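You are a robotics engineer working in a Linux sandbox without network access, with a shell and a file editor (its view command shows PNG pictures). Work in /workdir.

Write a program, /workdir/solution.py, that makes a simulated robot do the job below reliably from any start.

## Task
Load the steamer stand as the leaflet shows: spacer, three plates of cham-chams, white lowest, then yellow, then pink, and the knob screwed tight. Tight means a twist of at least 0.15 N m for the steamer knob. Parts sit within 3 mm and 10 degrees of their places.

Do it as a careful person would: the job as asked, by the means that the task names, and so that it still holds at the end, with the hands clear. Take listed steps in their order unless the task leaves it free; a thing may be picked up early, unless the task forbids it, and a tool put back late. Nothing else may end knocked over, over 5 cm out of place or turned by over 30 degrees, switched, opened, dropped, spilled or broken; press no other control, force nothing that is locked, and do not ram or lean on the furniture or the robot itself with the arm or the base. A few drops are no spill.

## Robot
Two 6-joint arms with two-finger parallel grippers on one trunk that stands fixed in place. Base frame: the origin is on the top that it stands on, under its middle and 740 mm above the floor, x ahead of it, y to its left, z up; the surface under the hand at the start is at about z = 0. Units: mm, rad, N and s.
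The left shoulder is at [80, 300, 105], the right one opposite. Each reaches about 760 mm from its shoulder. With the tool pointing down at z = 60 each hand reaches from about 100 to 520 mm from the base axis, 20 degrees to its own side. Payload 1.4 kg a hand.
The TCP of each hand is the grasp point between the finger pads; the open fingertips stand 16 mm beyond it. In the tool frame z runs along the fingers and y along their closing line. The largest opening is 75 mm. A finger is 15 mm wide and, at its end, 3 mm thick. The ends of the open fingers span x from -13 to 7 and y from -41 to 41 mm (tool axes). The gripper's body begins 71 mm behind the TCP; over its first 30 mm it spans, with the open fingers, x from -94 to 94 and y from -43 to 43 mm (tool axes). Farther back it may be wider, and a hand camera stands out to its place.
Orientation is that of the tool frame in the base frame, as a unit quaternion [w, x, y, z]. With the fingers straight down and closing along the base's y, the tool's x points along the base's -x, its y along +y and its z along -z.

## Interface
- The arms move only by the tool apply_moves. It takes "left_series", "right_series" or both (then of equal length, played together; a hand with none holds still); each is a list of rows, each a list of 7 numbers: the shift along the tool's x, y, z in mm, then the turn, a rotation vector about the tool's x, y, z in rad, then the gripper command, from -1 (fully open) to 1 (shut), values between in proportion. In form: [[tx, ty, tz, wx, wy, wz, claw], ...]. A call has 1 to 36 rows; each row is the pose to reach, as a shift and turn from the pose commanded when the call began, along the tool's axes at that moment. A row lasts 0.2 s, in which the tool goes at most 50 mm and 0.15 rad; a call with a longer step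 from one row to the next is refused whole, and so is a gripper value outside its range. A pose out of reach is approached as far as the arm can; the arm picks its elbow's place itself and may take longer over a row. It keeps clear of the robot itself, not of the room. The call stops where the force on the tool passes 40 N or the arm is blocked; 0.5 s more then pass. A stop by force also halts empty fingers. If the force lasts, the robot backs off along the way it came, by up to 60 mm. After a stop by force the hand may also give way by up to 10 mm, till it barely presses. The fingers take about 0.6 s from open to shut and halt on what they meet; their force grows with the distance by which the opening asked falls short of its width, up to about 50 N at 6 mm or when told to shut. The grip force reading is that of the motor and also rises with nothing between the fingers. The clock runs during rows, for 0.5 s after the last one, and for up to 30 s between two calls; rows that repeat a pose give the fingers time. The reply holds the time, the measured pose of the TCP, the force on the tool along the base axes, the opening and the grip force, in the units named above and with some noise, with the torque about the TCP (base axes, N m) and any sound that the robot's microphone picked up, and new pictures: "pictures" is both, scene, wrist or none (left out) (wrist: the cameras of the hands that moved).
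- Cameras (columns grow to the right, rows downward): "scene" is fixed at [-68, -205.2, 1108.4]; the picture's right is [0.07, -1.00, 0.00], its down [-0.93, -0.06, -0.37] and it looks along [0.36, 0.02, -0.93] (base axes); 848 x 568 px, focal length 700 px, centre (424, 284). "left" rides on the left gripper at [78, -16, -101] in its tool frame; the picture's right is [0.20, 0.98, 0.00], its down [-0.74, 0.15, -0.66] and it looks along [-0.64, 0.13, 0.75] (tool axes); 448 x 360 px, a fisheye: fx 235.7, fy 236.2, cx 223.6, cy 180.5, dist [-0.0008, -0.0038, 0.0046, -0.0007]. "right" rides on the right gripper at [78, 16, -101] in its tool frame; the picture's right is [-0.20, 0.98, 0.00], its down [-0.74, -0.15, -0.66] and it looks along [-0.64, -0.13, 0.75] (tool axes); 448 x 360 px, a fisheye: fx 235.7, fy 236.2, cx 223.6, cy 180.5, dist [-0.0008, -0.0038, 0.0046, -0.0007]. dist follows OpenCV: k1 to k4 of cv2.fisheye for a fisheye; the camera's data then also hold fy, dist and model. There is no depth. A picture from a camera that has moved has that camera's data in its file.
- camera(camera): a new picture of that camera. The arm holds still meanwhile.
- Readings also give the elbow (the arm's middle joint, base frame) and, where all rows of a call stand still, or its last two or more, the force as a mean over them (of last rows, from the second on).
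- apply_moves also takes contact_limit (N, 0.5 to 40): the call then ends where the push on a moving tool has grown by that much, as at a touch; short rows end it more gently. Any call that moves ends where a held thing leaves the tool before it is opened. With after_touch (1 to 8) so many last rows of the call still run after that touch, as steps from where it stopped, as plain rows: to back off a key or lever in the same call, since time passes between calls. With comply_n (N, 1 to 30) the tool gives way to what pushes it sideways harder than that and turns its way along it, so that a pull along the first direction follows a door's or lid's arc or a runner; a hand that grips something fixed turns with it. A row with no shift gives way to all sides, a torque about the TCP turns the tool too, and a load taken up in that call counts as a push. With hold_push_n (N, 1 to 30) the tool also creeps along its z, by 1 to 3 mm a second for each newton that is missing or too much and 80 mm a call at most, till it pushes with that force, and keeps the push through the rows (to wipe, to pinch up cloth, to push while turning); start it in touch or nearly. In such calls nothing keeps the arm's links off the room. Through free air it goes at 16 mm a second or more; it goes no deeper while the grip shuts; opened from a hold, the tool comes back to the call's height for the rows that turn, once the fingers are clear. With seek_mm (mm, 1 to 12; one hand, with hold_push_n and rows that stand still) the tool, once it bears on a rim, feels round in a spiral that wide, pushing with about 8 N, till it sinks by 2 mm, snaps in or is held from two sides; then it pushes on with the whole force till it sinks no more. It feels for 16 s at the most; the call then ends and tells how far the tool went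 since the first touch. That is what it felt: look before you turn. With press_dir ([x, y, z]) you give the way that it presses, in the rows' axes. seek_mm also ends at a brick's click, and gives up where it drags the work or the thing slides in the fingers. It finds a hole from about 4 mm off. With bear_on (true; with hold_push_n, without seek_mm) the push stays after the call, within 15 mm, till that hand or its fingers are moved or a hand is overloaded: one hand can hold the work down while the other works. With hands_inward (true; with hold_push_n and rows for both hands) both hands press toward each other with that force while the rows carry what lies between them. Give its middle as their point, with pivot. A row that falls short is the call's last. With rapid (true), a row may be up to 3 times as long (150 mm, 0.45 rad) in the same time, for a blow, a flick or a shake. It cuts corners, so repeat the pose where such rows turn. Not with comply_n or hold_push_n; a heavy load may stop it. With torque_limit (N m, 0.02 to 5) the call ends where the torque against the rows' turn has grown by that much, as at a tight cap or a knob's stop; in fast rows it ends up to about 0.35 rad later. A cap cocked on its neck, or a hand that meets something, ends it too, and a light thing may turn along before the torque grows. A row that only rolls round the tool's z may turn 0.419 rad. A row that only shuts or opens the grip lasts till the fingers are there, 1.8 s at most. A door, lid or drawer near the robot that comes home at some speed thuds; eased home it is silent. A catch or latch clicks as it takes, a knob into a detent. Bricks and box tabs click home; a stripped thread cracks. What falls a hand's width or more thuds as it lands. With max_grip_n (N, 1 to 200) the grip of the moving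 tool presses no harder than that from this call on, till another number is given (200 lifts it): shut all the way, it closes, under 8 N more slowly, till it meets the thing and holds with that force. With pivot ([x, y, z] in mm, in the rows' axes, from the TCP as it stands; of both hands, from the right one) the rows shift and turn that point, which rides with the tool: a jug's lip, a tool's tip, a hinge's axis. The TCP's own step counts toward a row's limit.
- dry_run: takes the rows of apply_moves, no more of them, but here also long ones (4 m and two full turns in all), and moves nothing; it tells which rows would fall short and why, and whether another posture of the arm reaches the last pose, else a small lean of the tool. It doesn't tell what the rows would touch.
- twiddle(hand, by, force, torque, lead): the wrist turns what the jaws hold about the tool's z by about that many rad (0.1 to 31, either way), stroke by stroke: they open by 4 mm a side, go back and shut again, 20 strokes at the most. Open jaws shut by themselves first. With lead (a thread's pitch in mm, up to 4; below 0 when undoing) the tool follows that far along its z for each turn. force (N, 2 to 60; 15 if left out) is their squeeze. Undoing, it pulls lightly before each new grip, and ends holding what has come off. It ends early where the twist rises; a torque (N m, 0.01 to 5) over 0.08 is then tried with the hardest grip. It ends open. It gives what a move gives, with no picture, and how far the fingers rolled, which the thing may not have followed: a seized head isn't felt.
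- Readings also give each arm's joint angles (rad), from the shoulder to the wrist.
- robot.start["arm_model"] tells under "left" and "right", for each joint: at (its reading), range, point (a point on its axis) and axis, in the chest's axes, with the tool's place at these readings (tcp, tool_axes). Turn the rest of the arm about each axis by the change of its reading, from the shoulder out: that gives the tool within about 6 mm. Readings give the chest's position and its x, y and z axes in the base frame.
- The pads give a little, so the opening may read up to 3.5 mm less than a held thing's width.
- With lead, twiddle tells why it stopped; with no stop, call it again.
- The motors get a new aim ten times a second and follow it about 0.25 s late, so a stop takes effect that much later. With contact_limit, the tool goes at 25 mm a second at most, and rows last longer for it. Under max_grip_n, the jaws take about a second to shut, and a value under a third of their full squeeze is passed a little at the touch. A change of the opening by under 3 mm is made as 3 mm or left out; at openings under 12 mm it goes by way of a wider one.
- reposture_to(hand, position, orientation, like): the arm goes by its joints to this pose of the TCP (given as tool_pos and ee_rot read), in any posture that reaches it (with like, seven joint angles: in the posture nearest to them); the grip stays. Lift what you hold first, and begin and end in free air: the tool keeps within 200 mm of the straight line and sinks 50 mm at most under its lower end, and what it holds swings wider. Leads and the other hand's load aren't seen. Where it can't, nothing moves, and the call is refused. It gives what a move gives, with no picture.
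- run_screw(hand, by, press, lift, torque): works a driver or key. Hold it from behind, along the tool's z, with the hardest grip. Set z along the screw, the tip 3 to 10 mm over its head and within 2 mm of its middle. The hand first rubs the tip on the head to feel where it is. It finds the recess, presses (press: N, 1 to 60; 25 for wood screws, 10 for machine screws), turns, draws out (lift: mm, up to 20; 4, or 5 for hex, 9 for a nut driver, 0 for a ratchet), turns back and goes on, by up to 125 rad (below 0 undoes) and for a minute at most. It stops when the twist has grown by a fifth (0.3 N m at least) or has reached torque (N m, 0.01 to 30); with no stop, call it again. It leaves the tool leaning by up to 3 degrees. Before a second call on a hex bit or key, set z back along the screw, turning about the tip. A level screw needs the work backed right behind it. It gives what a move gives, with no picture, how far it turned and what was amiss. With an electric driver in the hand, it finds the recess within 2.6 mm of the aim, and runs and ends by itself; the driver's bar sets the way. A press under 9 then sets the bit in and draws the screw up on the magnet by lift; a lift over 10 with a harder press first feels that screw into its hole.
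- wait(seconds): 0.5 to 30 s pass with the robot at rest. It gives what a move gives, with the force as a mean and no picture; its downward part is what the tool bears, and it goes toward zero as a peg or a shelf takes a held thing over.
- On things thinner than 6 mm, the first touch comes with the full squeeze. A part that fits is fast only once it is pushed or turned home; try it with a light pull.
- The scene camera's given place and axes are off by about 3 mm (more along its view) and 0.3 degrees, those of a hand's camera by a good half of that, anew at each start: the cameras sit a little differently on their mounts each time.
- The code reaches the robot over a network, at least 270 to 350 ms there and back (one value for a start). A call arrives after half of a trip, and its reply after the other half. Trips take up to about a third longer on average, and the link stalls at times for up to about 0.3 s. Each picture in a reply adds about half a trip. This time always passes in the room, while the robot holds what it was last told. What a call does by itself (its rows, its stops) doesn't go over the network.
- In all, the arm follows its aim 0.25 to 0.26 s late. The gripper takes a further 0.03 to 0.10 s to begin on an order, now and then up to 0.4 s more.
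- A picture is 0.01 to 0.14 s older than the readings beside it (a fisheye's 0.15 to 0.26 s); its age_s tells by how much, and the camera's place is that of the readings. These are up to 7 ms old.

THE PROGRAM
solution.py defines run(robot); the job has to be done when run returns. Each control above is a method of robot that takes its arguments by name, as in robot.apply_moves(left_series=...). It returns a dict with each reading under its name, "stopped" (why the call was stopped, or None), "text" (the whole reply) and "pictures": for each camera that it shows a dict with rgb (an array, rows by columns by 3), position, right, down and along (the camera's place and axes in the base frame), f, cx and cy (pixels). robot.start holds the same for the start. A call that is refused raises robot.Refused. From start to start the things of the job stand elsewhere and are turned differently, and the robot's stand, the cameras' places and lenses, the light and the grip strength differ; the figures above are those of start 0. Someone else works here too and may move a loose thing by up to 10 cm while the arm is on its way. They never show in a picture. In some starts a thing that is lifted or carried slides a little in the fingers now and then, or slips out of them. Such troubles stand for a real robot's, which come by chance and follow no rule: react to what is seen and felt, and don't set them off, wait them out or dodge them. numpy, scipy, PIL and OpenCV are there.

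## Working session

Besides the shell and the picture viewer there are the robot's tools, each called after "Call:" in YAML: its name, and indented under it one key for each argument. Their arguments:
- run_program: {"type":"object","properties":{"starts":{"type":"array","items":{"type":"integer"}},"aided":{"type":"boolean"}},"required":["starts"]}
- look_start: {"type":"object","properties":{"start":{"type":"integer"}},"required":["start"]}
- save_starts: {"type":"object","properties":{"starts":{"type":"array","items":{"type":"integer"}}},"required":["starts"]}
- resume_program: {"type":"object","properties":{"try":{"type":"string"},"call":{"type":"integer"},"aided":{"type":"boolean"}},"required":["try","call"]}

Start 0 reads:
time: 0.0
left_tool_pos: [396.8, 296.5, 116.8]
left_ee_rot: [-0.007, 0.0, 1.0, -0.003]
left_wrist_force: [-0.1, 0.5, -0.4]
left_ft_torque: [-0.01, -0.01, 0.03]
left_opening: 75.1
left_gripper_force: 0.1
left_joint angles: [0.007, 0.44, 0.0, 1.321, 1.395, 1.566, 0.007]
left_elbow: [192.0, 299.0, 344.1]
right_tool_pos: [397.4, -296.8, 122.0]
right_ee_rot: [-0.011, 0.0, 1.0, 0.002]
right_wrist_force: [1.0, 0.4, -0.9]
right_ft_torque: [0.0, 0.03, -0.01]
right_opening: 75.1
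right_gripper_force: 0.1
right_joint angles: [0.007, 0.452, 0.0, 1.285, 1.428, 1.567, 0.007]
right_elbow: [195.0, -299.0, 341.8]
chest position: [-0.0, 0.1, 105.0]
chest axes: [[1.0, 0.0, 0.0], [0.0, 1.0, 0.0], [0.0, 0.0, 1.0]]
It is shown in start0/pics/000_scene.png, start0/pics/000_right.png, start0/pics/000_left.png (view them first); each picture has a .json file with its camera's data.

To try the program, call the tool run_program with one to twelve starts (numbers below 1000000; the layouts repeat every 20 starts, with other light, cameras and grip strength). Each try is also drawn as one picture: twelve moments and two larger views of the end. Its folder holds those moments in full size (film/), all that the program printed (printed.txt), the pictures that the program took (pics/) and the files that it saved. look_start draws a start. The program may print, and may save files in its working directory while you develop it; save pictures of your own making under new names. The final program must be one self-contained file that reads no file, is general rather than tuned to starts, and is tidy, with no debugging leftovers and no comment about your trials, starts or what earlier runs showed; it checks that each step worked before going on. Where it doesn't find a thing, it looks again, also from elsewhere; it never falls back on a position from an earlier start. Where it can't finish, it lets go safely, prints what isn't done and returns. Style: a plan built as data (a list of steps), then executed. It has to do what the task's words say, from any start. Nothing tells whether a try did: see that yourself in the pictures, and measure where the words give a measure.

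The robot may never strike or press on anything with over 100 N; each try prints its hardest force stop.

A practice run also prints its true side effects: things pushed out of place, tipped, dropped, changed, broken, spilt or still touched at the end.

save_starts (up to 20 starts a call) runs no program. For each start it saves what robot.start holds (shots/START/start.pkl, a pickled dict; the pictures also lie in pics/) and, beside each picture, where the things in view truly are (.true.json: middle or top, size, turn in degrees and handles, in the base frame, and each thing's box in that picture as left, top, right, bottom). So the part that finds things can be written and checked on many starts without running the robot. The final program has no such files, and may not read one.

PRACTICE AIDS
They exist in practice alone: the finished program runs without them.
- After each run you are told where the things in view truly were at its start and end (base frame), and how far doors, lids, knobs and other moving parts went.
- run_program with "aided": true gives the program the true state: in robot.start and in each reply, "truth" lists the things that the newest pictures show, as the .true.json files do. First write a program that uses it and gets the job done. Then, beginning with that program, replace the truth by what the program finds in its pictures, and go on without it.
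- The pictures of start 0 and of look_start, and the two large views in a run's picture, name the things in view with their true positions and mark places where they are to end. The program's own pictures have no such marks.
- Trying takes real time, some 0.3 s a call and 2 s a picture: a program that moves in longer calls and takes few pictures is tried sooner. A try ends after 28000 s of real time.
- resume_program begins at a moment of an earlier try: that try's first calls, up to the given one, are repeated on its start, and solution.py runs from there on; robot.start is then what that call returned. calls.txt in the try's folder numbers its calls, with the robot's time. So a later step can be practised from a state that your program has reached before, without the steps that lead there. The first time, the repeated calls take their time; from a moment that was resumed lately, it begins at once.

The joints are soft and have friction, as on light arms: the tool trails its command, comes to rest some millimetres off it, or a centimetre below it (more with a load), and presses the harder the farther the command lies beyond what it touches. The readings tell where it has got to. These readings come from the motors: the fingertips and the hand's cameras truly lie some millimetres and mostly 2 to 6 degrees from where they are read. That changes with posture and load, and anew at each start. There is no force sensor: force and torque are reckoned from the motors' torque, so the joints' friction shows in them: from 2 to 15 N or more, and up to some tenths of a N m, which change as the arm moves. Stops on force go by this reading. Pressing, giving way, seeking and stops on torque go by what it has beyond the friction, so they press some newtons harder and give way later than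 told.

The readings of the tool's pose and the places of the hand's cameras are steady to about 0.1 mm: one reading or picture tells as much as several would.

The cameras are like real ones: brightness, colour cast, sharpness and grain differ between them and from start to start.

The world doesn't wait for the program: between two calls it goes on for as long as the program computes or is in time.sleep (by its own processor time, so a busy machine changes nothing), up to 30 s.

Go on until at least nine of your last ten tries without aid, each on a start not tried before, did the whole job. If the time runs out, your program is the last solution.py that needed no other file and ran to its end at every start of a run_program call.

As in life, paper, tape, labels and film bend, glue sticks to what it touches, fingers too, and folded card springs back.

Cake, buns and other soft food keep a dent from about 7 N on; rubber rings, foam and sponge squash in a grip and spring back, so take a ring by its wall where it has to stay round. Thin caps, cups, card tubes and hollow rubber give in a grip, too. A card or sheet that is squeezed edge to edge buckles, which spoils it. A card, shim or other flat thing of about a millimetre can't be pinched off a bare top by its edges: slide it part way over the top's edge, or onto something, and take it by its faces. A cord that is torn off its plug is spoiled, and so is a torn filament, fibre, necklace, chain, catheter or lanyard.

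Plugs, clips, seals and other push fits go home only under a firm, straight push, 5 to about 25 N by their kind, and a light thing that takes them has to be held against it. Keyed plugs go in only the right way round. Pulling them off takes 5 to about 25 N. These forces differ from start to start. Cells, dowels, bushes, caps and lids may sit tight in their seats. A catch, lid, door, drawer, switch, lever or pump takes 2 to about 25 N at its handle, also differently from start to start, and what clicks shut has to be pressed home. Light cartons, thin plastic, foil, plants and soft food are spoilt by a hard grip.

```bash
cd /workdir; ls -laR . | head -50; nproc; free -g; python3 -V; pip list 2>/dev/null
```

```text
.:
total 16
drwxr-xr-x  4 agent agent 4096 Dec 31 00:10 .
drwxr-xr-x 22 root  root  4096 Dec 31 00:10 ..
drwxr-xr-x  2 agent agent 4096 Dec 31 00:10 pics
drwxr-xr-x  3 agent agent 4096 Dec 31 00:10 start0

./pics:
total 8
drwxr-xr-x 2 agent agent 4096 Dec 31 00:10 .
drwxr-xr-x 4 agent agent 4096 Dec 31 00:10 ..

./start0:
total 12
drwxr-xr-x 3 agent agent 4096 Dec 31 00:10 .
drwxr-xr-x 4 agent agent 4096 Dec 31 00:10 ..
drwxr-xr-x 2 agent agent 4096 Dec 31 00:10 pics

./start0/pics:
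total 1156
drwxr-xr-x 2 agent agent   4096 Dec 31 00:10 .
drwxr-xr-x 3 agent agent   4096 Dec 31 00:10 ..
-rw-r--r-- 1 agent agent    273 Jan  1  1970 000_left.json
-rw-r--r-- 1 agent agent 160170 Jan  1  1970 000_left.png
-rw-r--r-- 1 agent agent    274 Jan  1  1970 000_right.json
-rw-r--r-- 1 agent agent 265923 Jan  1  1970 000_right.png
-rw-r--r-- 1 agent agent    196 Jan  1  1970 000_scene.json
-rw-r--r-- 1 agent agent 730598 Jan  1  1970 000_scene.png
2
               total        used        free      shared  buff/cache   available
Mem:               3           0           3           0           0           3
Swap:              0           0           0
Python 3.13.15
```

View /workdir/start0/pics/000_scene.png

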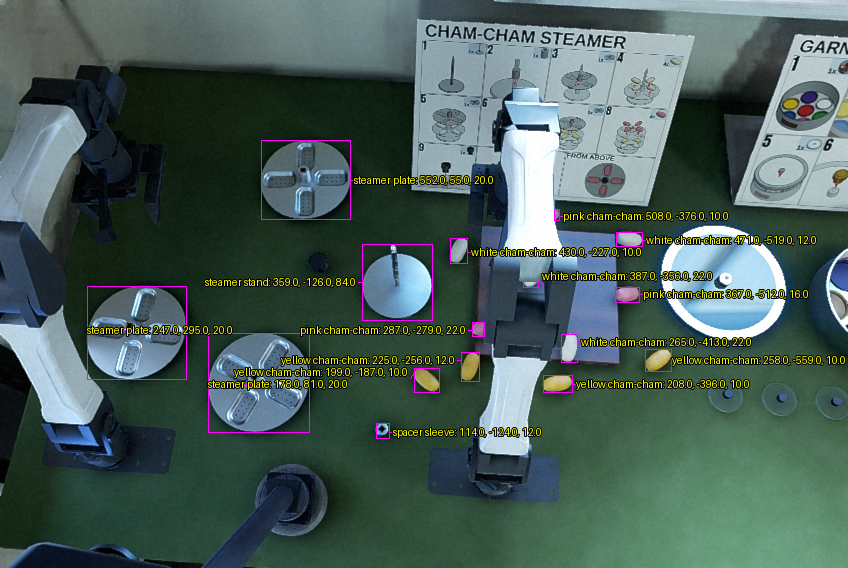

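View /workdir/start0/pics/000_right.png

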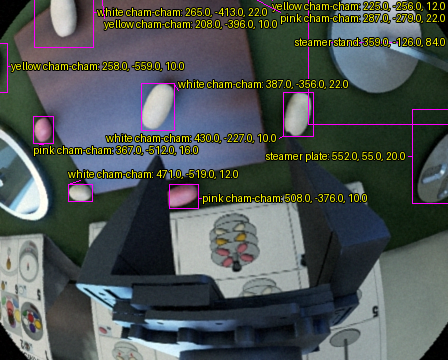

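View /workdir/start0/pics/000_left.png

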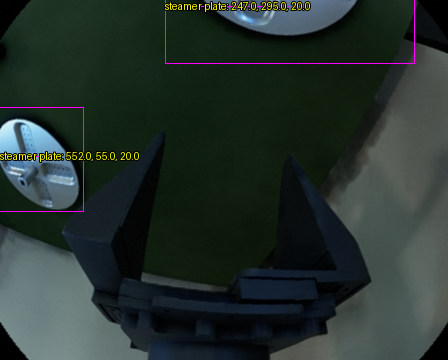

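Call:
save_starts:
  starts: [0,1,2,3,4,5,6,7,8,9,10,11,12,13,14,15,16,17,18,19]

```text
shots/0: start.pkl, pics/000_scene.true.json, pics/000_right.true.json, pics/000_left.true.json
shots/1: start.pkl, pics/000_scene.true.json, pics/000_right.true.json, pics/000_left.true.json
shots/2: start.pkl, pics/000_scene.true.json, pics/000_right.true.json, pics/000_left.true.json
shots/3: start.pkl, pics/000_scene.true.json, pics/000_right.true.json, pics/000_left.true.json
shots/4: start.pkl, pics/000_scene.true.json, pics/000_right.true.json, pics/000_left.true.json
shots/5: start.pkl, pics/000_scene.true.json, pics/000_right.true.json, pics/000_left.true.json
shots/6: start.pkl, pics/000_scene.true.json, pics/000_right.true.json, pics/000_left.true.json
shots/7: start.pkl, pics/000_scene.true.json, pics/000_right.true.json, pics/000_left.true.json
shots/8: start.pkl, pics/000_scene.true.json, pics/000_right.true.json, pics/000_left.true.json
shots/9: start.pkl, pics/000_scene.true.json, pics/000_right.true.json, pics/000_left.true.json
shots/10: start.pkl, pics/000_scene.true.json, pics/000_right.true.json, pics/000_left.true.json
shots/11: start.pkl, pics/000_scene.true.json, pics/000_right.true.json, pics/000_left.true.json
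shots/12: start.pkl, pics/000_scene.true.json, pics/000_right.true.json, pics/000_left.true.json
shots/13: start.pkl, pics/000_scene.true.json, pics/000_right.true.json, pics/000_left.true.json
shots/14: start.pkl, pics/000_scene.true.json, pics/000_right.true.json, pics/000_left.true.json
shots/15: start.pkl, pics/000_scene.true.json, pics/000_right.true.json, pics/000_left.true.json
shots/16: start.pkl, pics/000_scene.true.json, pics/000_right.true.json, pics/000_left.true.json
shots/17: start.pkl, pics/000_scene.true.json, pics/000_right.true.json, pics/000_left.true.json
shots/18: start.pkl, pics/000_scene.true.json, pics/000_right.true.json, pics/000_left.true.json
shots/19: start.pkl, pics/000_scene.true.json, pics/000_right.true.json, pics/000_left.true.json
```

```bash
cd /workdir; cat start0/pics/*.json; python3 -c "
import numpy, scipy, cv2, PIL; print(numpy.__version__, scipy.__version__, cv2.__version__, PIL.__version__)"; python3 -c "help('modules')" 2>/dev/null | head -120; which gcc g++ cc
```

```text
{"position": [320.5, 282.1, 219.0], "right": [-0.2017, 0.9795, -0.0013], "down": [0.7484, 0.155, 0.6449], "along": [0.6318, 0.1291, -0.7643], "f": 235.7, "cx": 223.6, "cy": 180.5, "fy": 236.2, "dist": [-0.0008, -0.0038, 0.0046, -0.0007], "model": "fisheye", "age_s": 0.171}{"position": [321.1, -280.5, 225.5], "right": [0.2029, 0.9792, 0.0004], "down": [0.7537, -0.1565, 0.6383], "along": [0.6251, -0.1292, -0.7697], "f": 235.7, "cx": 223.6, "cy": 180.5, "fy": 236.2, "dist": [-0.0008, -0.0038, 0.0046, -0.0007], "model": "fisheye", "age_s": 0.24}{"position": [-68.0, -205.2, 1108.4], "right": [0.0669, -0.9978, 0.0], "down": [-0.9287, -0.0623, -0.3656], "along": [0.3648, 0.0245, -0.9308], "f": 700.1, "cx": 424.0, "cy": 284.0, "age_s": 0.07}2.3.5 1.16.1 4.12.0 12.3.0

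Please wait a moment while I gather a list of all available modules...

OpenGL              _stat               fcntl               readline
PIL                 _statistics         filecmp             reprlib
__future__          _string             fileinput           resource
__hello__           _strptime           fnmatch             rlcompleter
__phello__          _struct             fractions           robot_link
_abc                _suggestions        fsspec              runpy
_aix_support        _symtable           ftplib              sched
_android_support    _sysconfig          functools           scipy
_apple_support      _sysconfigdata__linux_x86_64-linux-gnu gc                  secrets
_ast                _testbuffer         genericpath         select
_asyncio            _testcapi           getopt              selectors
_bisect             _testclinic         getpass             shelve
_blake2             _testclinic_limited gettext             shlex
_bz2                _testexternalinspection glfw                shutil
_codecs             _testimportmultiple glob                signal
_codecs_cn          _testinternalcapi   graphlib            site
_codecs_hk          _testlimitedcapi    grp                 smtplib
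_codecs_iso2022     _testmultiphase     gzip                socket
_codecs_jp          _testsinglephase    hashlib             socketserver
_codecs_kr          _thread             heapq               sqlite3
_codecs_tw          _threading_local    hmac                sre_compile
_collections        _tokenize           html                sre_constants
_collections_abc    _tracemalloc        http                sre_parse
_colorize           _typing             idlelib             ssl
_compat_pickle      _uuid               imaplib             stat
_compression        _warnings           importlib           statistics
_contextvars        _weakref            importlib_resources string
_csv                _weakrefset         inspect             stringprep
_ctypes             _xxtestfuzz         io                  struct
_ctypes_test        _zoneinfo           ipaddress           subprocess
_curses             abc                 itertools           symtable
_curses_panel       absl                json                sys
_datetime           antigravity         keyword             sysconfig
_dbm                argparse            linecache           syslog
_decimal            array               locale              tabnanny
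_elementtree        ast                 logging             tarfile
_functools          asyncio             lzma                tempfile
_gdbm               atexit              mailbox             termios
_hashlib            base64              marshal             test
_heapq              bdb                 math                textwrap
_imp                binascii            mimetypes           this
_interpchannels     bisect              mmap                threading
_interpqueues       builtins            modulefinder        time
_interpreters       bz2                 mujoco              timeit
_io                 cProfile            multiprocessing     tkinter
_ios_support        calendar            netrc               token
_json               cmath               ntpath              tokenize
_locale             cmd                 nturl2path          tomllib
_lsprof             code                numbers             trace
_lzma               codecs              numpy               traceback
_markupbase         codeop              opcode              tracemalloc
_md5                collections         operator            tty
_multibytecodec     colorsys            optparse            turtle
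_multiprocessing    compileall          os                  turtledemo
_opcode             concurrent          pathlib             types
_opcode_metadata    configparser        pdb                 typing
_operator           contextlib          pickle              typing_extensions
_osx_support        contextvars         pickletools         unicodedata
_pickle             copy                pkgutil             unittest
_posixshmem         copyreg             platform            urllib
_posixsubprocess    csv                 plistlib            uuid
_py_abc             ctypes              poplib              venv
_pydatetime         curses              posix               warnings
_pydecimal          cv2                 posixpath           wave
_pyio               dataclasses         pprint              weakref
_pylong             datetime            profile             webbrowser
_pyrepl             dbm                 pstats              wsgiref
_queue              decimal             pty                 xml
_random             difflib             pwd                 xmlrpc
_sha1               dis                 py_compile          xxlimited
_sha2               doctest             pyclbr              xxlimited_35
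_sha3               email               pydoc               xxsubtype
_signal             encodings           pydoc_data          zipapp
_sitebuiltins       ensurepip           pyexpat             zipfile
_socket             enum                queue               zipimport
_sqlite3            errno               quopri              zipp
_sre                etils               random              zlib
_ssl                faulthandler        re                  zoneinfo

Enter any module name to get more help.  Or, type "modules spam" to search
for modules whose name or summary contain the string "spam".
which: no gcc in (/usr/local/sbin:/usr/local/bin:/usr/sbin:/usr/bin:/sbin:/bin)
which: no g++ in (/usr/local/sbin:/usr/local/bin:/usr/sbin:/usr/bin:/sbin:/bin)
which: no cc in (/usr/local/sbin:/usr/local/bin:/usr/sbin:/usr/bin:/sbin:/bin)
```

```bash
cd /workdir; ls -R shots/0; cat shots/0/pics/000_scene.true.json; echo; python3 -c "
import pickle
s=pickle.load(open('shots/0/start.pkl','rb'))
for k,v in s.items():
    if k=='pictures':
        for c,p in v.items(): print(c,{a:(b if a!='rgb' else b.shape) for a,b in p.items()})
    else: print(k,':',v)
"
```

```text
shots/0:
pics
start.pkl

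shots/0/pics:
000_left.json
000_left.png
000_left.true.json
000_right.json
000_right.png
000_right.true.json
000_scene.json
000_scene.png
000_scene.true.json
{"time_s": 0.0, "things": [{"name": "steamer stand", "centre": [359.0, -126.0, 84.0], "size": [120.0, 120.0, 168.0], "yaw": 109.0, "tilt": 0, "foot_top_z": [0.0, 168.0], "box": [362, 244, 432, 320]}, {"name": "spacer sleeve", "centre": [114.0, -124.0, 12.0], "size": [18.0, 18.0, 24.0], "yaw": -128.0, "tilt": 0, "foot_top_z": [0.0, 24.0], "box": [376, 423, 389, 438]}, {"name": "steamer plate", "centre": [178.0, 81.0, 20.0], "size": [160.0, 160.0, 40.0], "yaw": -114.0, "tilt": 0, "foot_top_z": [0.0, 40.0], "box": [208, 333, 309, 432]}, {"name": "white cham-cham", "centre": [430.0, -227.0, 10.0], "size": [46.0, 24.0, 20.0], "yaw": -18.0, "tilt": 180, "foot_top_z": [0.0, 20.0], "box": [450, 238, 467, 263]}, {"name": "white cham-cham", "centre": [471.0, -519.0, 12.0], "size": [46.0, 24.0, 20.0], "yaw": -85.0, "tilt": 14, "foot_top_z": [-3.0, 27.0], "box": [616, 232, 642, 246]}, {"name": "white cham-cham", "centre": [387.0, -356.0, 22.0], "size": [46.0, 24.0, 20.0], "yaw": -42.0, "tilt": 0, "foot_top_z": [12.0, 32.0], "box": [523, 281, 538, 287]}, {"name": "white cham-cham", "centre": [265.0, -413.0, 22.0], "size": [46.0, 24.0, 20.0], "yaw": 170.0, "tilt": 0, "foot_top_z": [12.0, 32.0], "box": [561, 334, 577, 362]}, {"name": "steamer plate", "centre": [247.0, 295.0, 20.0], "size": [160.0, 160.0, 40.0], "yaw": -93.0, "tilt": 0, "foot_top_z": [0.0, 40.0], "box": [87, 286, 186, 379]}, {"name": "yellow cham-cham", "centre": [258.0, -559.0, 10.0], "size": [46.0, 24.0, 20.0], "yaw": 130.0, "tilt": 0, "foot_top_z": [0.0, 20.0], "box": [645, 349, 671, 371]}, {"name": "yellow cham-cham", "centre": [225.0, -256.0, 12.0], "size": [46.0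, 24.0, 20.0], "yaw": 163.0, "tilt": 15, "foot_top_z": [-3.0, 28.0], "box": [461, 352, 479, 381]}, {"name": "yellow cham-cham", "centre": [208.0, -396.0, 10.0], "size": [46.0, 24.0, 20.0], "yaw": -74.0, "tilt": 0, "foot_top_z": [0.0, 20.0], "box": [543, 375, 572, 392]}, {"name": "yellow cham-cham", "centre": [199.0, -187.0, 10.0], "size": [46.0, 24.0, 20.0], "yaw": 54.0, "tilt": 0, "foot_top_z": [0.0, 20.0], "box": [414, 368, 439, 392]}, {"name": "steamer plate", "centre": [552.0, 55.0, 20.0], "size": [160.0, 160.0, 40.0], "yaw": -84.0, "tilt": 0, "foot_top_z": [0.0, 40.0], "box": [261, 140, 350, 219]}, {"name": "pink cham-cham", "centre": [287.0, -279.0, 22.0], "size": [46.0, 24.0, 20.0], "yaw": -88.0, "tilt": 0, "foot_top_z": [12.0, 32.0], "box": [472, 322, 484, 336]}, {"name": "pink cham-cham", "centre": [367.0, -512.0, 16.0], "size": [46.0, 24.0, 20.0], "yaw": -68.0, "tilt": 29, "foot_top_z": [-6.0, 37.0], "box": [615, 287, 639, 302]}, {"name": "pink cham-cham", "centre": [508.0, -376.0, 10.0], "size": [46.0, 24.0, 20.0], "yaw": -75.0, "tilt": 0, "foot_top_z": [0.0, 20.0], "box": [554, 209, 559, 220]}]}
stopped : None
text : time: 0.0
left_tool_pos: [396.8, 296.5, 116.8]
left_ee_rot: [-0.007, 0.0, 1.0, -0.003]
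left_wrist_force: [-0.1, 0.5, -0.4]
left_ft_torque: [-0.01, -0.01, 0.03]
left_opening: 75.1
left_gripper_force: 0.1
left_joint angles: [0.007, 0.44, 0.0, 1.321, 1.395, 1.566, 0.007]
left_elbow: [192.0, 299.0, 344.1]
right_tool_pos: [397.4, -296.8, 122.0]
right_ee_rot: [-0.011, 0.0, 1.0, 0.002]
right_wrist_force: [1.0, 0.4, -0.9]
right_ft_torque: [0.0, 0.03, -0.01]
right_opening: 75.1
right_gripper_force: 0.1
right_joint angles: [0.007, 0.452, 0.0, 1.285, 1.428, 1.567, 0.007]
right_elbow: [195.0, -299.0, 341.8]
chest position: [-0.0, 0.1, 105.0]
chest axes: [[1.0, 0.0, 0.0], [0.0, 1.0, 0.0], [0.0, 0.0, 1.0]]
time : 0.0
left_tool_pos : [396.8, 296.5, 116.8]
left_ee_rot : [-0.007, 0.0, 1.0, -0.003]
left_wrist_force : [-0.1, 0.5, -0.4]
left_ft_torque : [-0.01, -0.01, 0.03]
left_opening : 75.1
left_gripper_force : 0.1
left_joint angles : [0.007, 0.44, 0.0, 1.321, 1.395, 1.566, 0.007]
left_elbow : [192.0, 299.0, 344.1]
right_tool_pos : [397.4, -296.8, 122.0]
right_ee_rot : [-0.011, 0.0, 1.0, 0.002]
right_wrist_force : [1.0, 0.4, -0.9]
right_ft_torque : [0.0, 0.03, -0.01]
right_opening : 75.1
right_gripper_force : 0.1
right_joint angles : [0.007, 0.452, 0.0, 1.285, 1.428, 1.567, 0.007]
right_elbow : [195.0, -299.0, 341.8]
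chest position : [-0.0, 0.1, 105.0]
chest axes : [[1.0, 0.0, 0.0], [0.0, 1.0, 0.0], [0.0, 0.0, 1.0]]
scene {'position': array([ -68. , -205.2, 1108.4]), 'right': array([ 0.0669, -0.9978,  0.    ]), 'down': array([-0.9287, -0.0623, -0.3656]), 'along': array([ 0.3648,  0.0245, -0.9308]), 'f': 700.1, 'cx': 424.0, 'cy': 284.0, 'age_s': 0.07, 'rgb': (568, 848, 3)}
right {'position': array([ 321.1, -280.5,  225.5]), 'right': array([2.029e-01, 9.792e-01, 4.000e-04]), 'down': array([ 0.7537, -0.1565,  0.6383]), 'along': array([ 0.6251, -0.1292, -0.7697]), 'f': 235.7, 'cx': 223.6, 'cy': 180.5, 'fy': 236.2, 'dist': array([-0.0008, -0.0038,  0.0046, -0.0007]), 'model': 'fisheye', 'age_s': 0.24, 'rgb': (360, 448, 3)}
left {'position': array([320.5, 282.1, 219. ]), 'right': array([-0.2017,  0.9795, -0.0013]), 'down': array([0.7484, 0.155 , 0.6449]), 'along': array([ 0.6318,  0.1291, -0.7643]), 'f': 235.7, 'cx': 223.6, 'cy': 180.5, 'fy': 236.2, 'dist': array([-0.0008, -0.0038,  0.0046, -0.0007]), 'model': 'fisheye', 'age_s': 0.171, 'rgb': (360, 448, 3)}
arm_model : {'left': {'at': [0.00716, 0.43982, 0.0, 1.32121, 1.39539, 1.56539, 0.00628], 'range': [[-2.58309, 3.01942], [-1.53589, 2.05949], [0.0, 0.0], [0.03491, 3.05433], [-1.53589, 1.53589], [0.03491, 3.10669], [-2.05949, 2.05949]], 'point': [[60.0, 300.0, -40.9], [80.0, 299.8, 0.0], [80.0, 299.8, 0.0], [192.4, 299.0, 238.9], [444.3, 297.2, 251.5], [482.7, 297.0, 177.0], [442.7, 297.1, 142.3]], 'axis': [[0.0, 0.0, -1.0], [0.0071, 1.0, 0.0], [0.0, 0.0, 0.0], [0.0071, 1.0, 0.0], [0.0071, 1.0, 0.0], [0.9999, -0.0071, -0.0147], [0.0147, 0.0052, 0.9999]], 'slides': [False, False, False, False, False, False, False], 'tcp': [396.8, 296.4, 11.9], 'tool_axes': [[-0.9999, 0.0009, 0.0147], [0.0008, 1.0, -0.0052], [-0.0147, -0.0052, -0.9999]]},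 'right': {'at': [0.00681, 0.45239, 0.0, 1.28456, 1.42785, 1.56643, 0.00646], 'range': [[-2.58309, 3.01942], [-1.53589, 2.05949], [0.0, 0.0], [0.03491, 3.05433], [-1.53589, 1.53589], [0.03491, 3.10669], [-2.05949, 2.05949]], 'point': [[60.0, -300.0, -40.9], [80.0, -299.8, 0.0], [80.0, -299.8, 0.0], [195.4, -299.0, 237.5], [446.9, -297.3, 256.1], [484.7, -297.1, 181.2], [444.4, -297.2, 146.9]], 'axis': [[0.0, 0.0, 1.0], [-0.0068, 1.0, 0.0], [0.0, 0.0, 0.0], [-0.0068, 1.0, 0.0], [-0.0068, 1.0, 0.0], [-0.9997, -0.0068, 0.0232], [-0.0233, 0.0041, -0.9997]], 'slides': [False, False, False, False, False, False, False], 'tcp': [397.4, -296.7, 16.9], 'tool_axes': [[-0.9997, -0.0003, 0.0233], [-0.0002, 1.0, 0.0042], [-0.0233, 0.0041, -0.9997]]}}
```

View /workdir/shots/0/pics/000_scene.png

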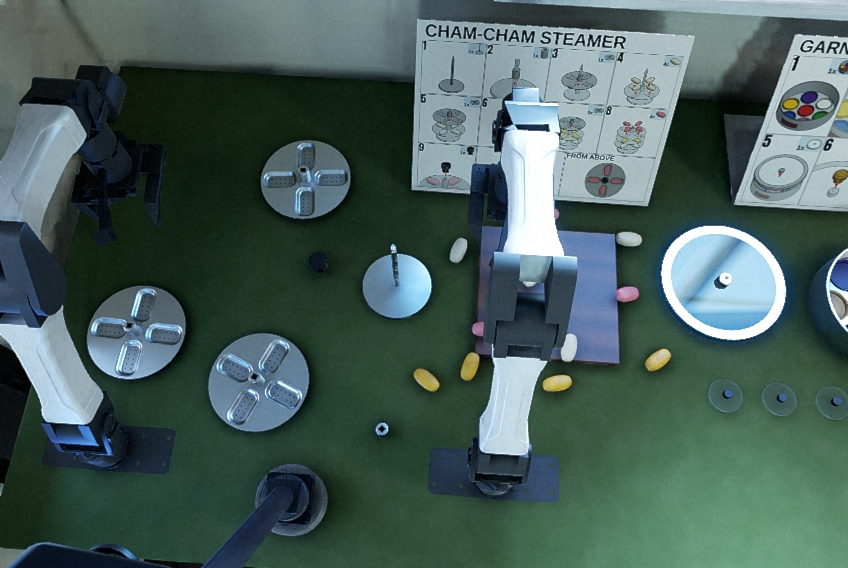

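```bash
cd /workdir; mkdir -p dev/v; python3 -c "
from PIL import Image
for g in range(5):
    M=Image.new('RGB',(848*2,568*2))
    for i in range(4):
        M.paste(Image.open(f'shots/{g*4+i}/pics/000_scene.png'),((i%2)*848,(i//2)*568))
    M.save(f'dev/v/m{g}.png')
"
python3 -c "
import json
for s in range(20):
    T={}
    for c in ['scene','left','right']:
        for t in json.load(open(f'/workdir/shots/{s}/pics/000_{c}.true.json'))['things']:
            T[(t['name'],tuple(t['centre']))]=t
    print(s)
    for k,t in sorted(T.items()):
        if 'cham' not in t['name']: print('   ',t['name'],t['centre'],t['size'],t['yaw'],t['tilt'], {a:b for a,b in t.items() if a not in ('name','centre','size','yaw','tilt','box','foot_top_z')})
    print('    cham', [(t['name'][0],*map(int,t['centre']),int(t['tilt'])) for k,t in sorted(T.items()) if 'cham' in t['name']], set(tuple(t['size']) for t in T.values() if 'cham' in t['name']))
"
```

```text
0
    spacer sleeve [114.0, -124.0, 12.0] [18.0, 18.0, 24.0] -128.0 0 {}
    steamer plate [178.0, 81.0, 20.0] [160.0, 160.0, 40.0] -114.0 0 {}
    steamer plate [247.0, 295.0, 20.0] [160.0, 160.0, 40.0] -93.0 0 {}
    steamer plate [552.0, 55.0, 20.0] [160.0, 160.0, 40.0] -84.0 0 {}
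    steamer stand [359.0, -126.0, 84.0] [120.0, 120.0, 168.0] 109.0 0 {}
    cham [('p', 287, -279, 22, 0), ('p', 367, -512, 16, 29), ('p', 508, -376, 10, 0), ('w', 265, -413, 22, 0), ('w', 387, -356, 22, 0), ('w', 430, -227, 10, 180), ('w', 471, -519, 12, 14), ('y', 199, -187, 10, 0), ('y', 208, -396, 10, 0), ('y', 225, -256, 12, 15), ('y', 258, -559, 10, 0)] {(46.0, 24.0, 20.0)}
1
    spacer sleeve [145.0, 312.0, 12.0] [18.0, 18.0, 24.0] 127.0 0 {}
    steamer plate [208.0, 446.0, 20.0] [160.0, 160.0, 40.0] -67.0 0 {}
    steamer plate [318.0, 695.0, 20.0] [160.0, 160.0, 40.0] 71.0 0 {}
    steamer plate [553.0, 455.0, 20.0] [160.0, 160.0, 40.0] -41.0 0 {}
    steamer stand [356.0, 259.0, 84.0] [120.0, 120.0, 168.0] -91.0 0 {}
    cham [('p', 188, 45, 10, 0), ('p', 410, -55, 22, 0), ('p', 414, 22, 22, 0), ('w', 181, 198, 10, 0), ('w', 238, 241, 10, 0), ('w', 382, 163, 10, 0), ('w', 497, 52, 15, 26), ('y', 166, 104, 10, 0), ('y', 208, -120, 10, 0), ('y', 259, 23, 22, 0), ('y', 506, -40, 10, 0)] {(46.0, 24.0, 20.0)}
2
    spacer sleeve [238.0, 18.0, 12.0] [18.0, 18.0, 24.0] 56.0 0 {}
    steamer plate [338.0, 289.0, 20.0] [160.0, 160.0, 40.0] -13.0 0 {}
    steamer plate [418.0, 510.0, 20.0] [160.0, 160.0, 40.0] -156.0 0 {}
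    steamer plate [577.0, 246.0, 20.0] [160.0, 160.0, 40.0] -81.0 0 {}
    steamer stand [343.0, 70.0, 84.0] [120.0, 120.0, 168.0] -91.0 0 {}
    cham [('p', 211, -296, 10, 0), ('p', 380, -205, 22, 0), ('p', 442, -210, 22, 0), ('w', 145, -31, 10, 0), ('w', 206, -100, 10, 0), ('w', 294, -27, 10, 0), ('w', 498, -177, 10, 0), ('y', 169, 144, 10, 0), ('y', 289, -231, 22, 0), ('y', 346, -82, 22, 0), ('y', 506, -270, 10, 0)] {(46.0, 24.0, 20.0)}
3
    spacer sleeve [348.0, -40.0, 12.0] [18.0, 18.0, 24.0] 124.0 0 {}
    steamer knob [247.0, 158.0, 16.0] [32.0, 32.0, 32.0] 22.0 0 {}
    steamer plate [330.0, 280.0, 20.0] [160.0, 160.0, 40.0] -86.0 0 {}
    steamer plate [356.0, 497.0, 20.0] [160.0, 160.0, 40.0] 50.0 0 {}
    steamer plate [613.0, 262.0, 20.0] [160.0, 160.0, 40.0] 103.0 0 {}
    steamer stand [406.0, 89.0, 84.0] [120.0, 120.0, 168.0] -91.0 0 {}
    cham [('p', 345, -276, 22, 0), ('p', 347, -200, 22, 0), ('p', 359, -138, 22, 0), ('p', 497, -172, 17, 34), ('w', 194, -185, 10, 0), ('w', 269, -16, 10, 0), ('w', 407, -331, 12, 9), ('w', 429, -77, 22, 0), ('y', 283, -217, 22, 0), ('y', 503, -77, 10, 0)] {(46.0, 24.0, 20.0)}
4
    spacer sleeve [247.0, -133.0, 12.0] [18.0, 18.0, 24.0] -148.0 0 {}
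    steamer plate [238.0, 97.0, 20.0] [160.0, 160.0, 40.0] -163.0 0 {}
    steamer plate [368.0, 337.0, 20.0] [160.0, 160.0, 40.0] -101.0 0 {}
    steamer plate [606.0, 69.0, 20.0] [160.0, 160.0, 40.0] 115.0 0 {}
    steamer stand [387.0, -105.0, 84.0] [120.0, 120.0, 168.0] -88.0 0 {}
    cham [('p', 303, -245, 12, 15), ('p', 374, -352, 22, 0), ('p', 447, -223, 10, 0), ('w', 190, -378, 10, 0), ('w', 228, -275, 14, 25), ('w', 286, -73, 10, 0), ('w', 344, -514, 10, 0), ('y', 207, -448, 10, 0), ('y', 346, -437, 22, 0), ('y', 473, -530, 10, 0), ('y', 494, -160, 10, 0)] {(46.0, 24.0, 20.0)}
5
    spacer sleeve [338.0, 192.0, 12.0] [18.0, 18.0, 24.0] -127.0 0 {}
    steamer plate [229.0, 271.0, 20.0] [160.0, 160.0, 40.0] -91.0 0 {}
    steamer plate [453.0, 276.0, 20.0] [160.0, 160.0, 40.0] -89.0 0 {}
    steamer plate [471.0, 510.0, 20.0] [160.0, 160.0, 40.0] 52.0 0 {}
    steamer stand [359.0, 69.0, 84.0] [120.0, 120.0, 168.0] -86.0 0 {}
    cham [('p', 195, -105, 10, 0), ('p', 220, -236, 10, 0), ('p', 310, -44, 10, 0), ('w', 171, 13, 10, 0), ('w', 300, -134, 22, 0), ('w', 406, -46, 10, 0), ('w', 510, -155, 10, 0), ('y', 406, -145, 22, 0), ('y', 495, -241, 10, 0), ('y', 496, 38, 10, 0), ('y', 502, -89, 12, 16)] {(46.0, 24.0, 20.0)}
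6
    spacer sleeve [199.0, 115.0, 12.0] [18.0, 18.0, 24.0] -5.0 0 {}
    steamer plate [262.0, 272.0, 20.0] [160.0, 160.0, 40.0] -32.0 0 {}
    steamer plate [419.0, 518.0, 20.0] [160.0, 160.0, 40.0] -91.0 0 {}
    steamer plate [530.0, 283.0, 20.0] [160.0, 160.0, 40.0] -138.0 0 {}
    steamer stand [331.0, 65.0, 84.0] [120.0, 120.0, 168.0] 175.0 0 {}
    cham [('p', 203, -91, 10, 0), ('p', 260, -45, 12, 47), ('p', 390, -149, 22, 0), ('p', 506, -196, 10, 0), ('w', 198, -17, 10, 0), ('w', 252, -329, 10, 0), ('w', 514, -286, 10, 0), ('y', 218, 54, 10, 0), ('y', 279, -156, 22, 0), ('y', 455, -29, 10, 180), ('y', 456, -128, 22, 0)] {(46.0, 24.0, 20.0)}
7
    spacer sleeve [308.0, -104.0, 12.0] [18.0, 18.0, 24.0] -92.0 0 {}
    steamer plate [199.0, 148.0, 20.0] [160.0, 160.0, 40.0] -2.0 0 {}
    steamer plate [446.0, 416.0, 20.0] [160.0, 160.0, 40.0] -126.0 0 {}
    steamer plate [509.0, 177.0, 20.0] [160.0, 160.0, 40.0] -14.0 0 {}
    steamer stand [423.0, -16.0, 84.0] [120.0, 120.0, 168.0] 177.0 0 {}
    cham [('p', 216, -400, 10, 0), ('p', 229, -325, 10, 0), ('p', 259, -126, 10, 0), ('w', 268, -415, 12, 47), ('w', 351, -167, 22, 0), ('w', 455, -396, 22, 0), ('w', 515, -254, 10, 0), ('y', 157, -42, 10, 0), ('y', 229, -201, 10, 0), ('y', 288, 18, 10, 0), ('y', 420, -200, 22, 0)] {(46.0, 24.0, 20.0)}
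8
    spacer sleeve [191.0, 132.0, 12.0] [18.0, 18.0, 24.0] -96.0 0 {}
    steamer plate [239.0, 287.0, 20.0] [160.0, 160.0, 40.0] 33.0 0 {}
    steamer plate [407.0, 499.0, 20.0] [160.0, 160.0, 40.0] 3.0 0 {}
    steamer plate [610.0, 232.0, 20.0] [160.0, 160.0, 40.0] -90.0 0 {}
    steamer stand [359.0, 75.0, 84.0] [120.0, 120.0, 168.0] -81.0 0 {}
    cham [('p', 243, 70, 10, 0), ('p', 247, -343, 10, 0), ('p', 423, 244, 10, 0), ('p', 459, -319, 10, 180), ('w', 331, -50, 12, 17), ('w', 385, -119, 22, 0), ('w', 482, 99, 10, 0), ('y', 142, 1, 10, 0), ('y', 234, -148, 22, 0), ('y', 302, -294, 22, 0), ('y', 385, -44, 10, 0)] {(46.0, 24.0, 20.0)}
9
    spacer sleeve [233.0, 229.0, 12.0] [18.0, 18.0, 24.0] -114.0 0 {}
    steamer plate [299.0, 373.0, 20.0] [160.0, 160.0, 40.0] -87.0 0 {}
    steamer plate [471.0, 589.0, 20.0] [160.0, 160.0, 40.0] -15.0 0 {}
    steamer plate [528.0, 316.0, 20.0] [160.0, 160.0, 40.0] 176.0 0 {}
    steamer stand [354.0, 199.0, 84.0] [120.0, 120.0, 168.0] -96.0 0 {}
    cham [('p', 201, 160, 10, 0), ('p', 247, -241, 10, 0), ('p', 486, -158, 12, 47), ('w', 223, 4, 10, 0), ('w', 312, -92, 22, 0), ('w', 462, -10, 22, 0), ('w', 498, 161, 10, 0), ('y', 236, 91, 10, 0), ('y', 254, -110, 22, 0), ('y', 345, 87, 10, 0), ('y', 462, 80, 10, 0)] {(46.0, 24.0, 20.0)}
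10
    spacer sleeve [433.0, 179.0, 12.0] [18.0, 18.0, 24.0] 88.0 0 {}
    steamer plate [216.0, 492.0, 20.0] [160.0, 160.0, 40.0] -18.0 0 {}
    steamer plate [362.0, 719.0, 20.0] [160.0, 160.0, 40.0] 121.0 0 {}
    steamer plate [592.0, 482.0, 20.0] [160.0, 160.0, 40.0] 3.0 0 {}
    steamer stand [401.0, 303.0, 84.0] [120.0, 120.0, 168.0] -93.0 0 {}
    cham [('p', 314, 49, 22, 0), ('p', 406, -75, 22, 0), ('p', 498, 134, 10, 0), ('w', 172, -5, 10, 0), ('w', 195, 116, 10, 0), ('w', 384, 171, 10, 0), ('w', 505, 332, 10, 0), ('y', 198, -107, 10, 0), ('y', 277, 350, 10, 0), ('y', 386, 54, 22, 0), ('y', 475, -67, 22, 0)] {(46.0, 24.0, 20.0)}
11
    spacer sleeve [200.0, -17.0, 12.0] [18.0, 18.0, 24.0] -117.0 0 {}
    steamer plate [273.0, 293.0, 20.0] [160.0, 160.0, 40.0] -87.0 0 {}
    steamer plate [518.0, 485.0, 20.0] [160.0, 160.0, 40.0] 9.0 0 {}
    steamer plate [528.0, 250.0, 20.0] [160.0, 160.0, 40.0] -87.0 0 {}
    steamer stand [378.0, 86.0, 84.0] [120.0, 120.0, 168.0] -87.0 0 {}
    cham [('p', 387, -328, 10, 0), ('p', 443, -51, 16, 32), ('p', 502, 49, 10, 0), ('w', 221, -232, 10, 0), ('w', 267, 68, 10, 0), ('w', 473, -297, 22, 0), ('w', 514, 123, 10, 0), ('y', 141, -12, 10, 0), ('y', 186, 96, 10, 0), ('y', 321, -24, 10, 0), ('y', 462, -209, 22, 0)] {(46.0, 24.0, 20.0)}
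12
    spacer sleeve [537.0, 298.0, 12.0] [18.0, 18.0, 24.0] -63.0 0 {}
    steamer plate [163.0, 488.0, 20.0] [160.0, 160.0, 40.0] -180.0 0 {}
    steamer plate [390.0, 704.0, 20.0] [160.0, 160.0, 40.0] -1.0 0 {}
    steamer plate [444.0, 445.0, 20.0] [160.0, 160.0, 40.0] 94.0 0 {}
    steamer stand [358.0, 237.0, 84.0] [120.0, 120.0, 168.0] -117.0 0 {}
    cham [('p', 159, 229, 10, 0), ('p', 405, -132, 10, 0), ('p', 508, 83, 10, 0), ('w', 210, -111, 10, 0), ('w', 294, -129, 10, 0), ('w', 299, 22, 22, 0), ('w', 363, 101, 22, 0), ('y', 184, -16, 10, 0), ('y', 206, 147, 10, 0), ('y', 230, 82, 12, 47), ('y', 445, 92, 22, 0)] {(46.0, 24.0, 20.0)}
13
    spacer sleeve [327.0, -15.0, 12.0] [18.0, 18.0, 24.0] -44.0 0 {}
    steamer plate [203.0, 71.0, 20.0] [160.0, 160.0, 40.0] -81.0 0 {}
    steamer plate [448.0, 290.0, 20.0] [160.0, 160.0, 40.0] 17.0 0 {}
    steamer plate [600.0, -34.0, 20.0] [160.0, 160.0, 40.0] -67.0 0 {}
    steamer stand [405.0, -116.0, 84.0] [120.0, 120.0, 168.0] -91.0 0 {}
    cham [('p', 169, -207, 10, 0), ('p', 417, -292, 22, 0), ('p', 437, -361, 22, 0), ('w', 233, -256, 12, 47), ('w', 255, -532, 10, 180), ('w', 370, -418, 22, 0), ('w', 483, -220, 10, 0), ('y', 209, -333, 10, 0), ('y', 392, -521, 10, 0), ('y', 455, -516, 10, 0), ('y', 497, -464, 10, 0)] {(46.0, 24.0, 20.0)}
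14
    spacer sleeve [91.0, -102.0, 12.0] [18.0, 18.0, 24.0] 121.0 0 {}
    steamer plate [212.0, 255.0, 20.0] [160.0, 160.0, 40.0] -1.0 0 {}
    steamer plate [294.0, 500.0, 20.0] [160.0, 160.0, 40.0] 93.0 0 {}
    steamer plate [529.0, 281.0, 20.0] [160.0, 160.0, 40.0] -85.0 0 {}
    steamer stand [322.0, 77.0, 84.0] [120.0, 120.0, 168.0] 100.0 0 {}
    cham [('p', 257, -361, 10, 0), ('p', 403, -326, 10, 0), ('p', 410, -180, 22, 0), ('w', 202, -183, 10, 0), ('w', 365, -35, 10, 0), ('w', 471, 3, 10, 0), ('w', 508, -318, 10, 0), ('y', 315, -321, 10, 0), ('y', 397, -97, 22, 0), ('y', 429, -280, 22, 0), ('y', 470, 108, 10, 0)] {(46.0, 24.0, 20.0)}
15
    spacer sleeve [508.0, 75.0, 12.0] [18.0, 18.0, 24.0] -70.0 0 {}
    steamer plate [274.0, 279.0, 20.0] [160.0, 160.0, 40.0] -86.0 0 {}
    steamer plate [294.0, 500.0, 20.0] [160.0, 160.0, 40.0] -130.0 0 {}
    steamer plate [588.0, 265.0, 20.0] [160.0, 160.0, 40.0] -124.0 0 {}
    steamer stand [345.0, 98.0, 84.0] [120.0, 120.0, 168.0] -74.0 0 {}
    cham [('p', 226, -311, 10, 0), ('p', 291, -178, 22, 0), ('p', 403, -28, 10, 0), ('w', 343, -330, 10, 0), ('w', 350, -19, 10, 0), ('w', 358, -126, 22, 0), ('w', 436, -322, 10, 0), ('y', 272, -43, 12, 47), ('y', 281, -290, 22, 0), ('y', 426, -185, 22, 0), ('y', 499, -193, 12, 47)] {(46.0, 24.0, 20.0)}
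16
    spacer sleeve [130.0, 242.0, 12.0] [18.0, 18.0, 24.0] 97.0 0 {}
    steamer plate [129.0, 471.0, 20.0] [160.0, 160.0, 40.0] 106.0 0 {}
    steamer plate [359.0, 824.0, 20.0] [160.0, 160.0, 40.0] -163.0 0 {}
    steamer plate [541.0, 584.0, 20.0] [160.0, 160.0, 40.0] -133.0 0 {}
    steamer stand [383.0, 380.0, 84.0] [120.0, 120.0, 168.0] -90.0 0 {}
    cham [('p', 188, 159, 10, 0), ('p', 362, 164, 22, 0), ('p', 383, 273, 10, 0), ('w', 173, 328, 10, 0), ('w', 184, 73, 10, 0), ('w', 233, -27, 10, 0), ('w', 500, 149, 12, 47), ('y', 419, 110, 22, 0), ('y', 435, 275, 10, 0), ('y', 508, 221, 10, 0), ('y', 512, 317, 10, 0)] {(46.0, 24.0, 20.0)}
17
    spacer sleeve [360.0, -95.0, 12.0] [18.0, 18.0, 24.0] 79.0 0 {}
    steamer plate [301.0, 23.0, 20.0] [160.0, 160.0, 40.0] -94.0 0 {}
    steamer plate [439.0, 256.0, 20.0] [160.0, 160.0, 40.0] -59.0 0 {}
    steamer plate [591.0, -63.0, 20.0] [160.0, 160.0, 40.0] -101.0 0 {}
    steamer stand [186.0, -143.0, 84.0] [120.0, 120.0, 168.0] 85.0 0 {}
    cham [('p', 200, -246, 10, 0), ('p', 423, -159, 10, 0), ('p', 471, -458, 22, 0), ('w', 205, -416, 10, 0), ('w', 303, -519, 22, 0), ('w', 304, -433, 22, 0), ('w', 332, -270, 10, 0), ('y', 400, -523, 22, 0), ('y', 432, -247, 10, 0), ('y', 444, -365, 22, 0), ('y', 495, -227, 10, 0)] {(46.0, 24.0, 20.0)}
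18
    spacer sleeve [207.0, -49.0, 12.0] [18.0, 18.0, 24.0] 135.0 0 {}
    steamer plate [288.0, 120.0, 20.0] [160.0, 160.0, 40.0] -90.0 0 {}
    steamer plate [415.0, 331.0, 20.0] [160.0, 160.0, 40.0] -36.0 0 {}
    steamer plate [550.0, 75.0, 20.0] [160.0, 160.0, 40.0] 25.0 0 {}
    steamer stand [369.0, -119.0, 84.0] [120.0, 120.0, 168.0] -92.0 0 {}
    cham [('p', 178, -104, 10, 0), ('p', 336, -226, 10, 0), ('p', 376, -494, 22, 0), ('p', 444, -251, 10, 0), ('w', 203, -517, 10, 0), ('w', 323, -448, 22, 0), ('w', 490, -401, 22, 0), ('y', 247, -433, 14, 24), ('y', 249, -381, 15, 28), ('y', 268, -277, 22, 0), ('y', 494, -196, 10, 0)] {(46.0, 24.0, 20.0)}
19
    spacer sleeve [156.0, 203.0, 12.0] [18.0, 18.0, 24.0] 165.0 0 {}
    steamer plate [133.0, 482.0, 20.0] [160.0, 160.0, 40.0] -173.0 0 {}
    steamer plate [524.0, 828.0, 20.0] [160.0, 160.0, 40.0] -72.0 0 {}
    steamer plate [591.0, 503.0, 20.0] [160.0, 160.0, 40.0] -65.0 0 {}
    steamer stand [390.0, 380.0, 84.0] [120.0, 120.0, 168.0] -85.0 0 {}
    cham [('p', 223, 181, 10, 0), ('p', 264, 398, 10, 0), ('p', 426, 97, 22, 0), ('w', 197, 84, 10, 0), ('w', 199, 283, 10, 0), ('w', 368, -33, 10, 0), ('w', 496, 103, 11, 14), ('y', 142, 334, 10, 0), ('y', 287, 237, 22, 0), ('y', 325, 36, 22, 0), ('y', 500, 210, 12, 90)] {(46.0, 24.0, 20.0)}
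```

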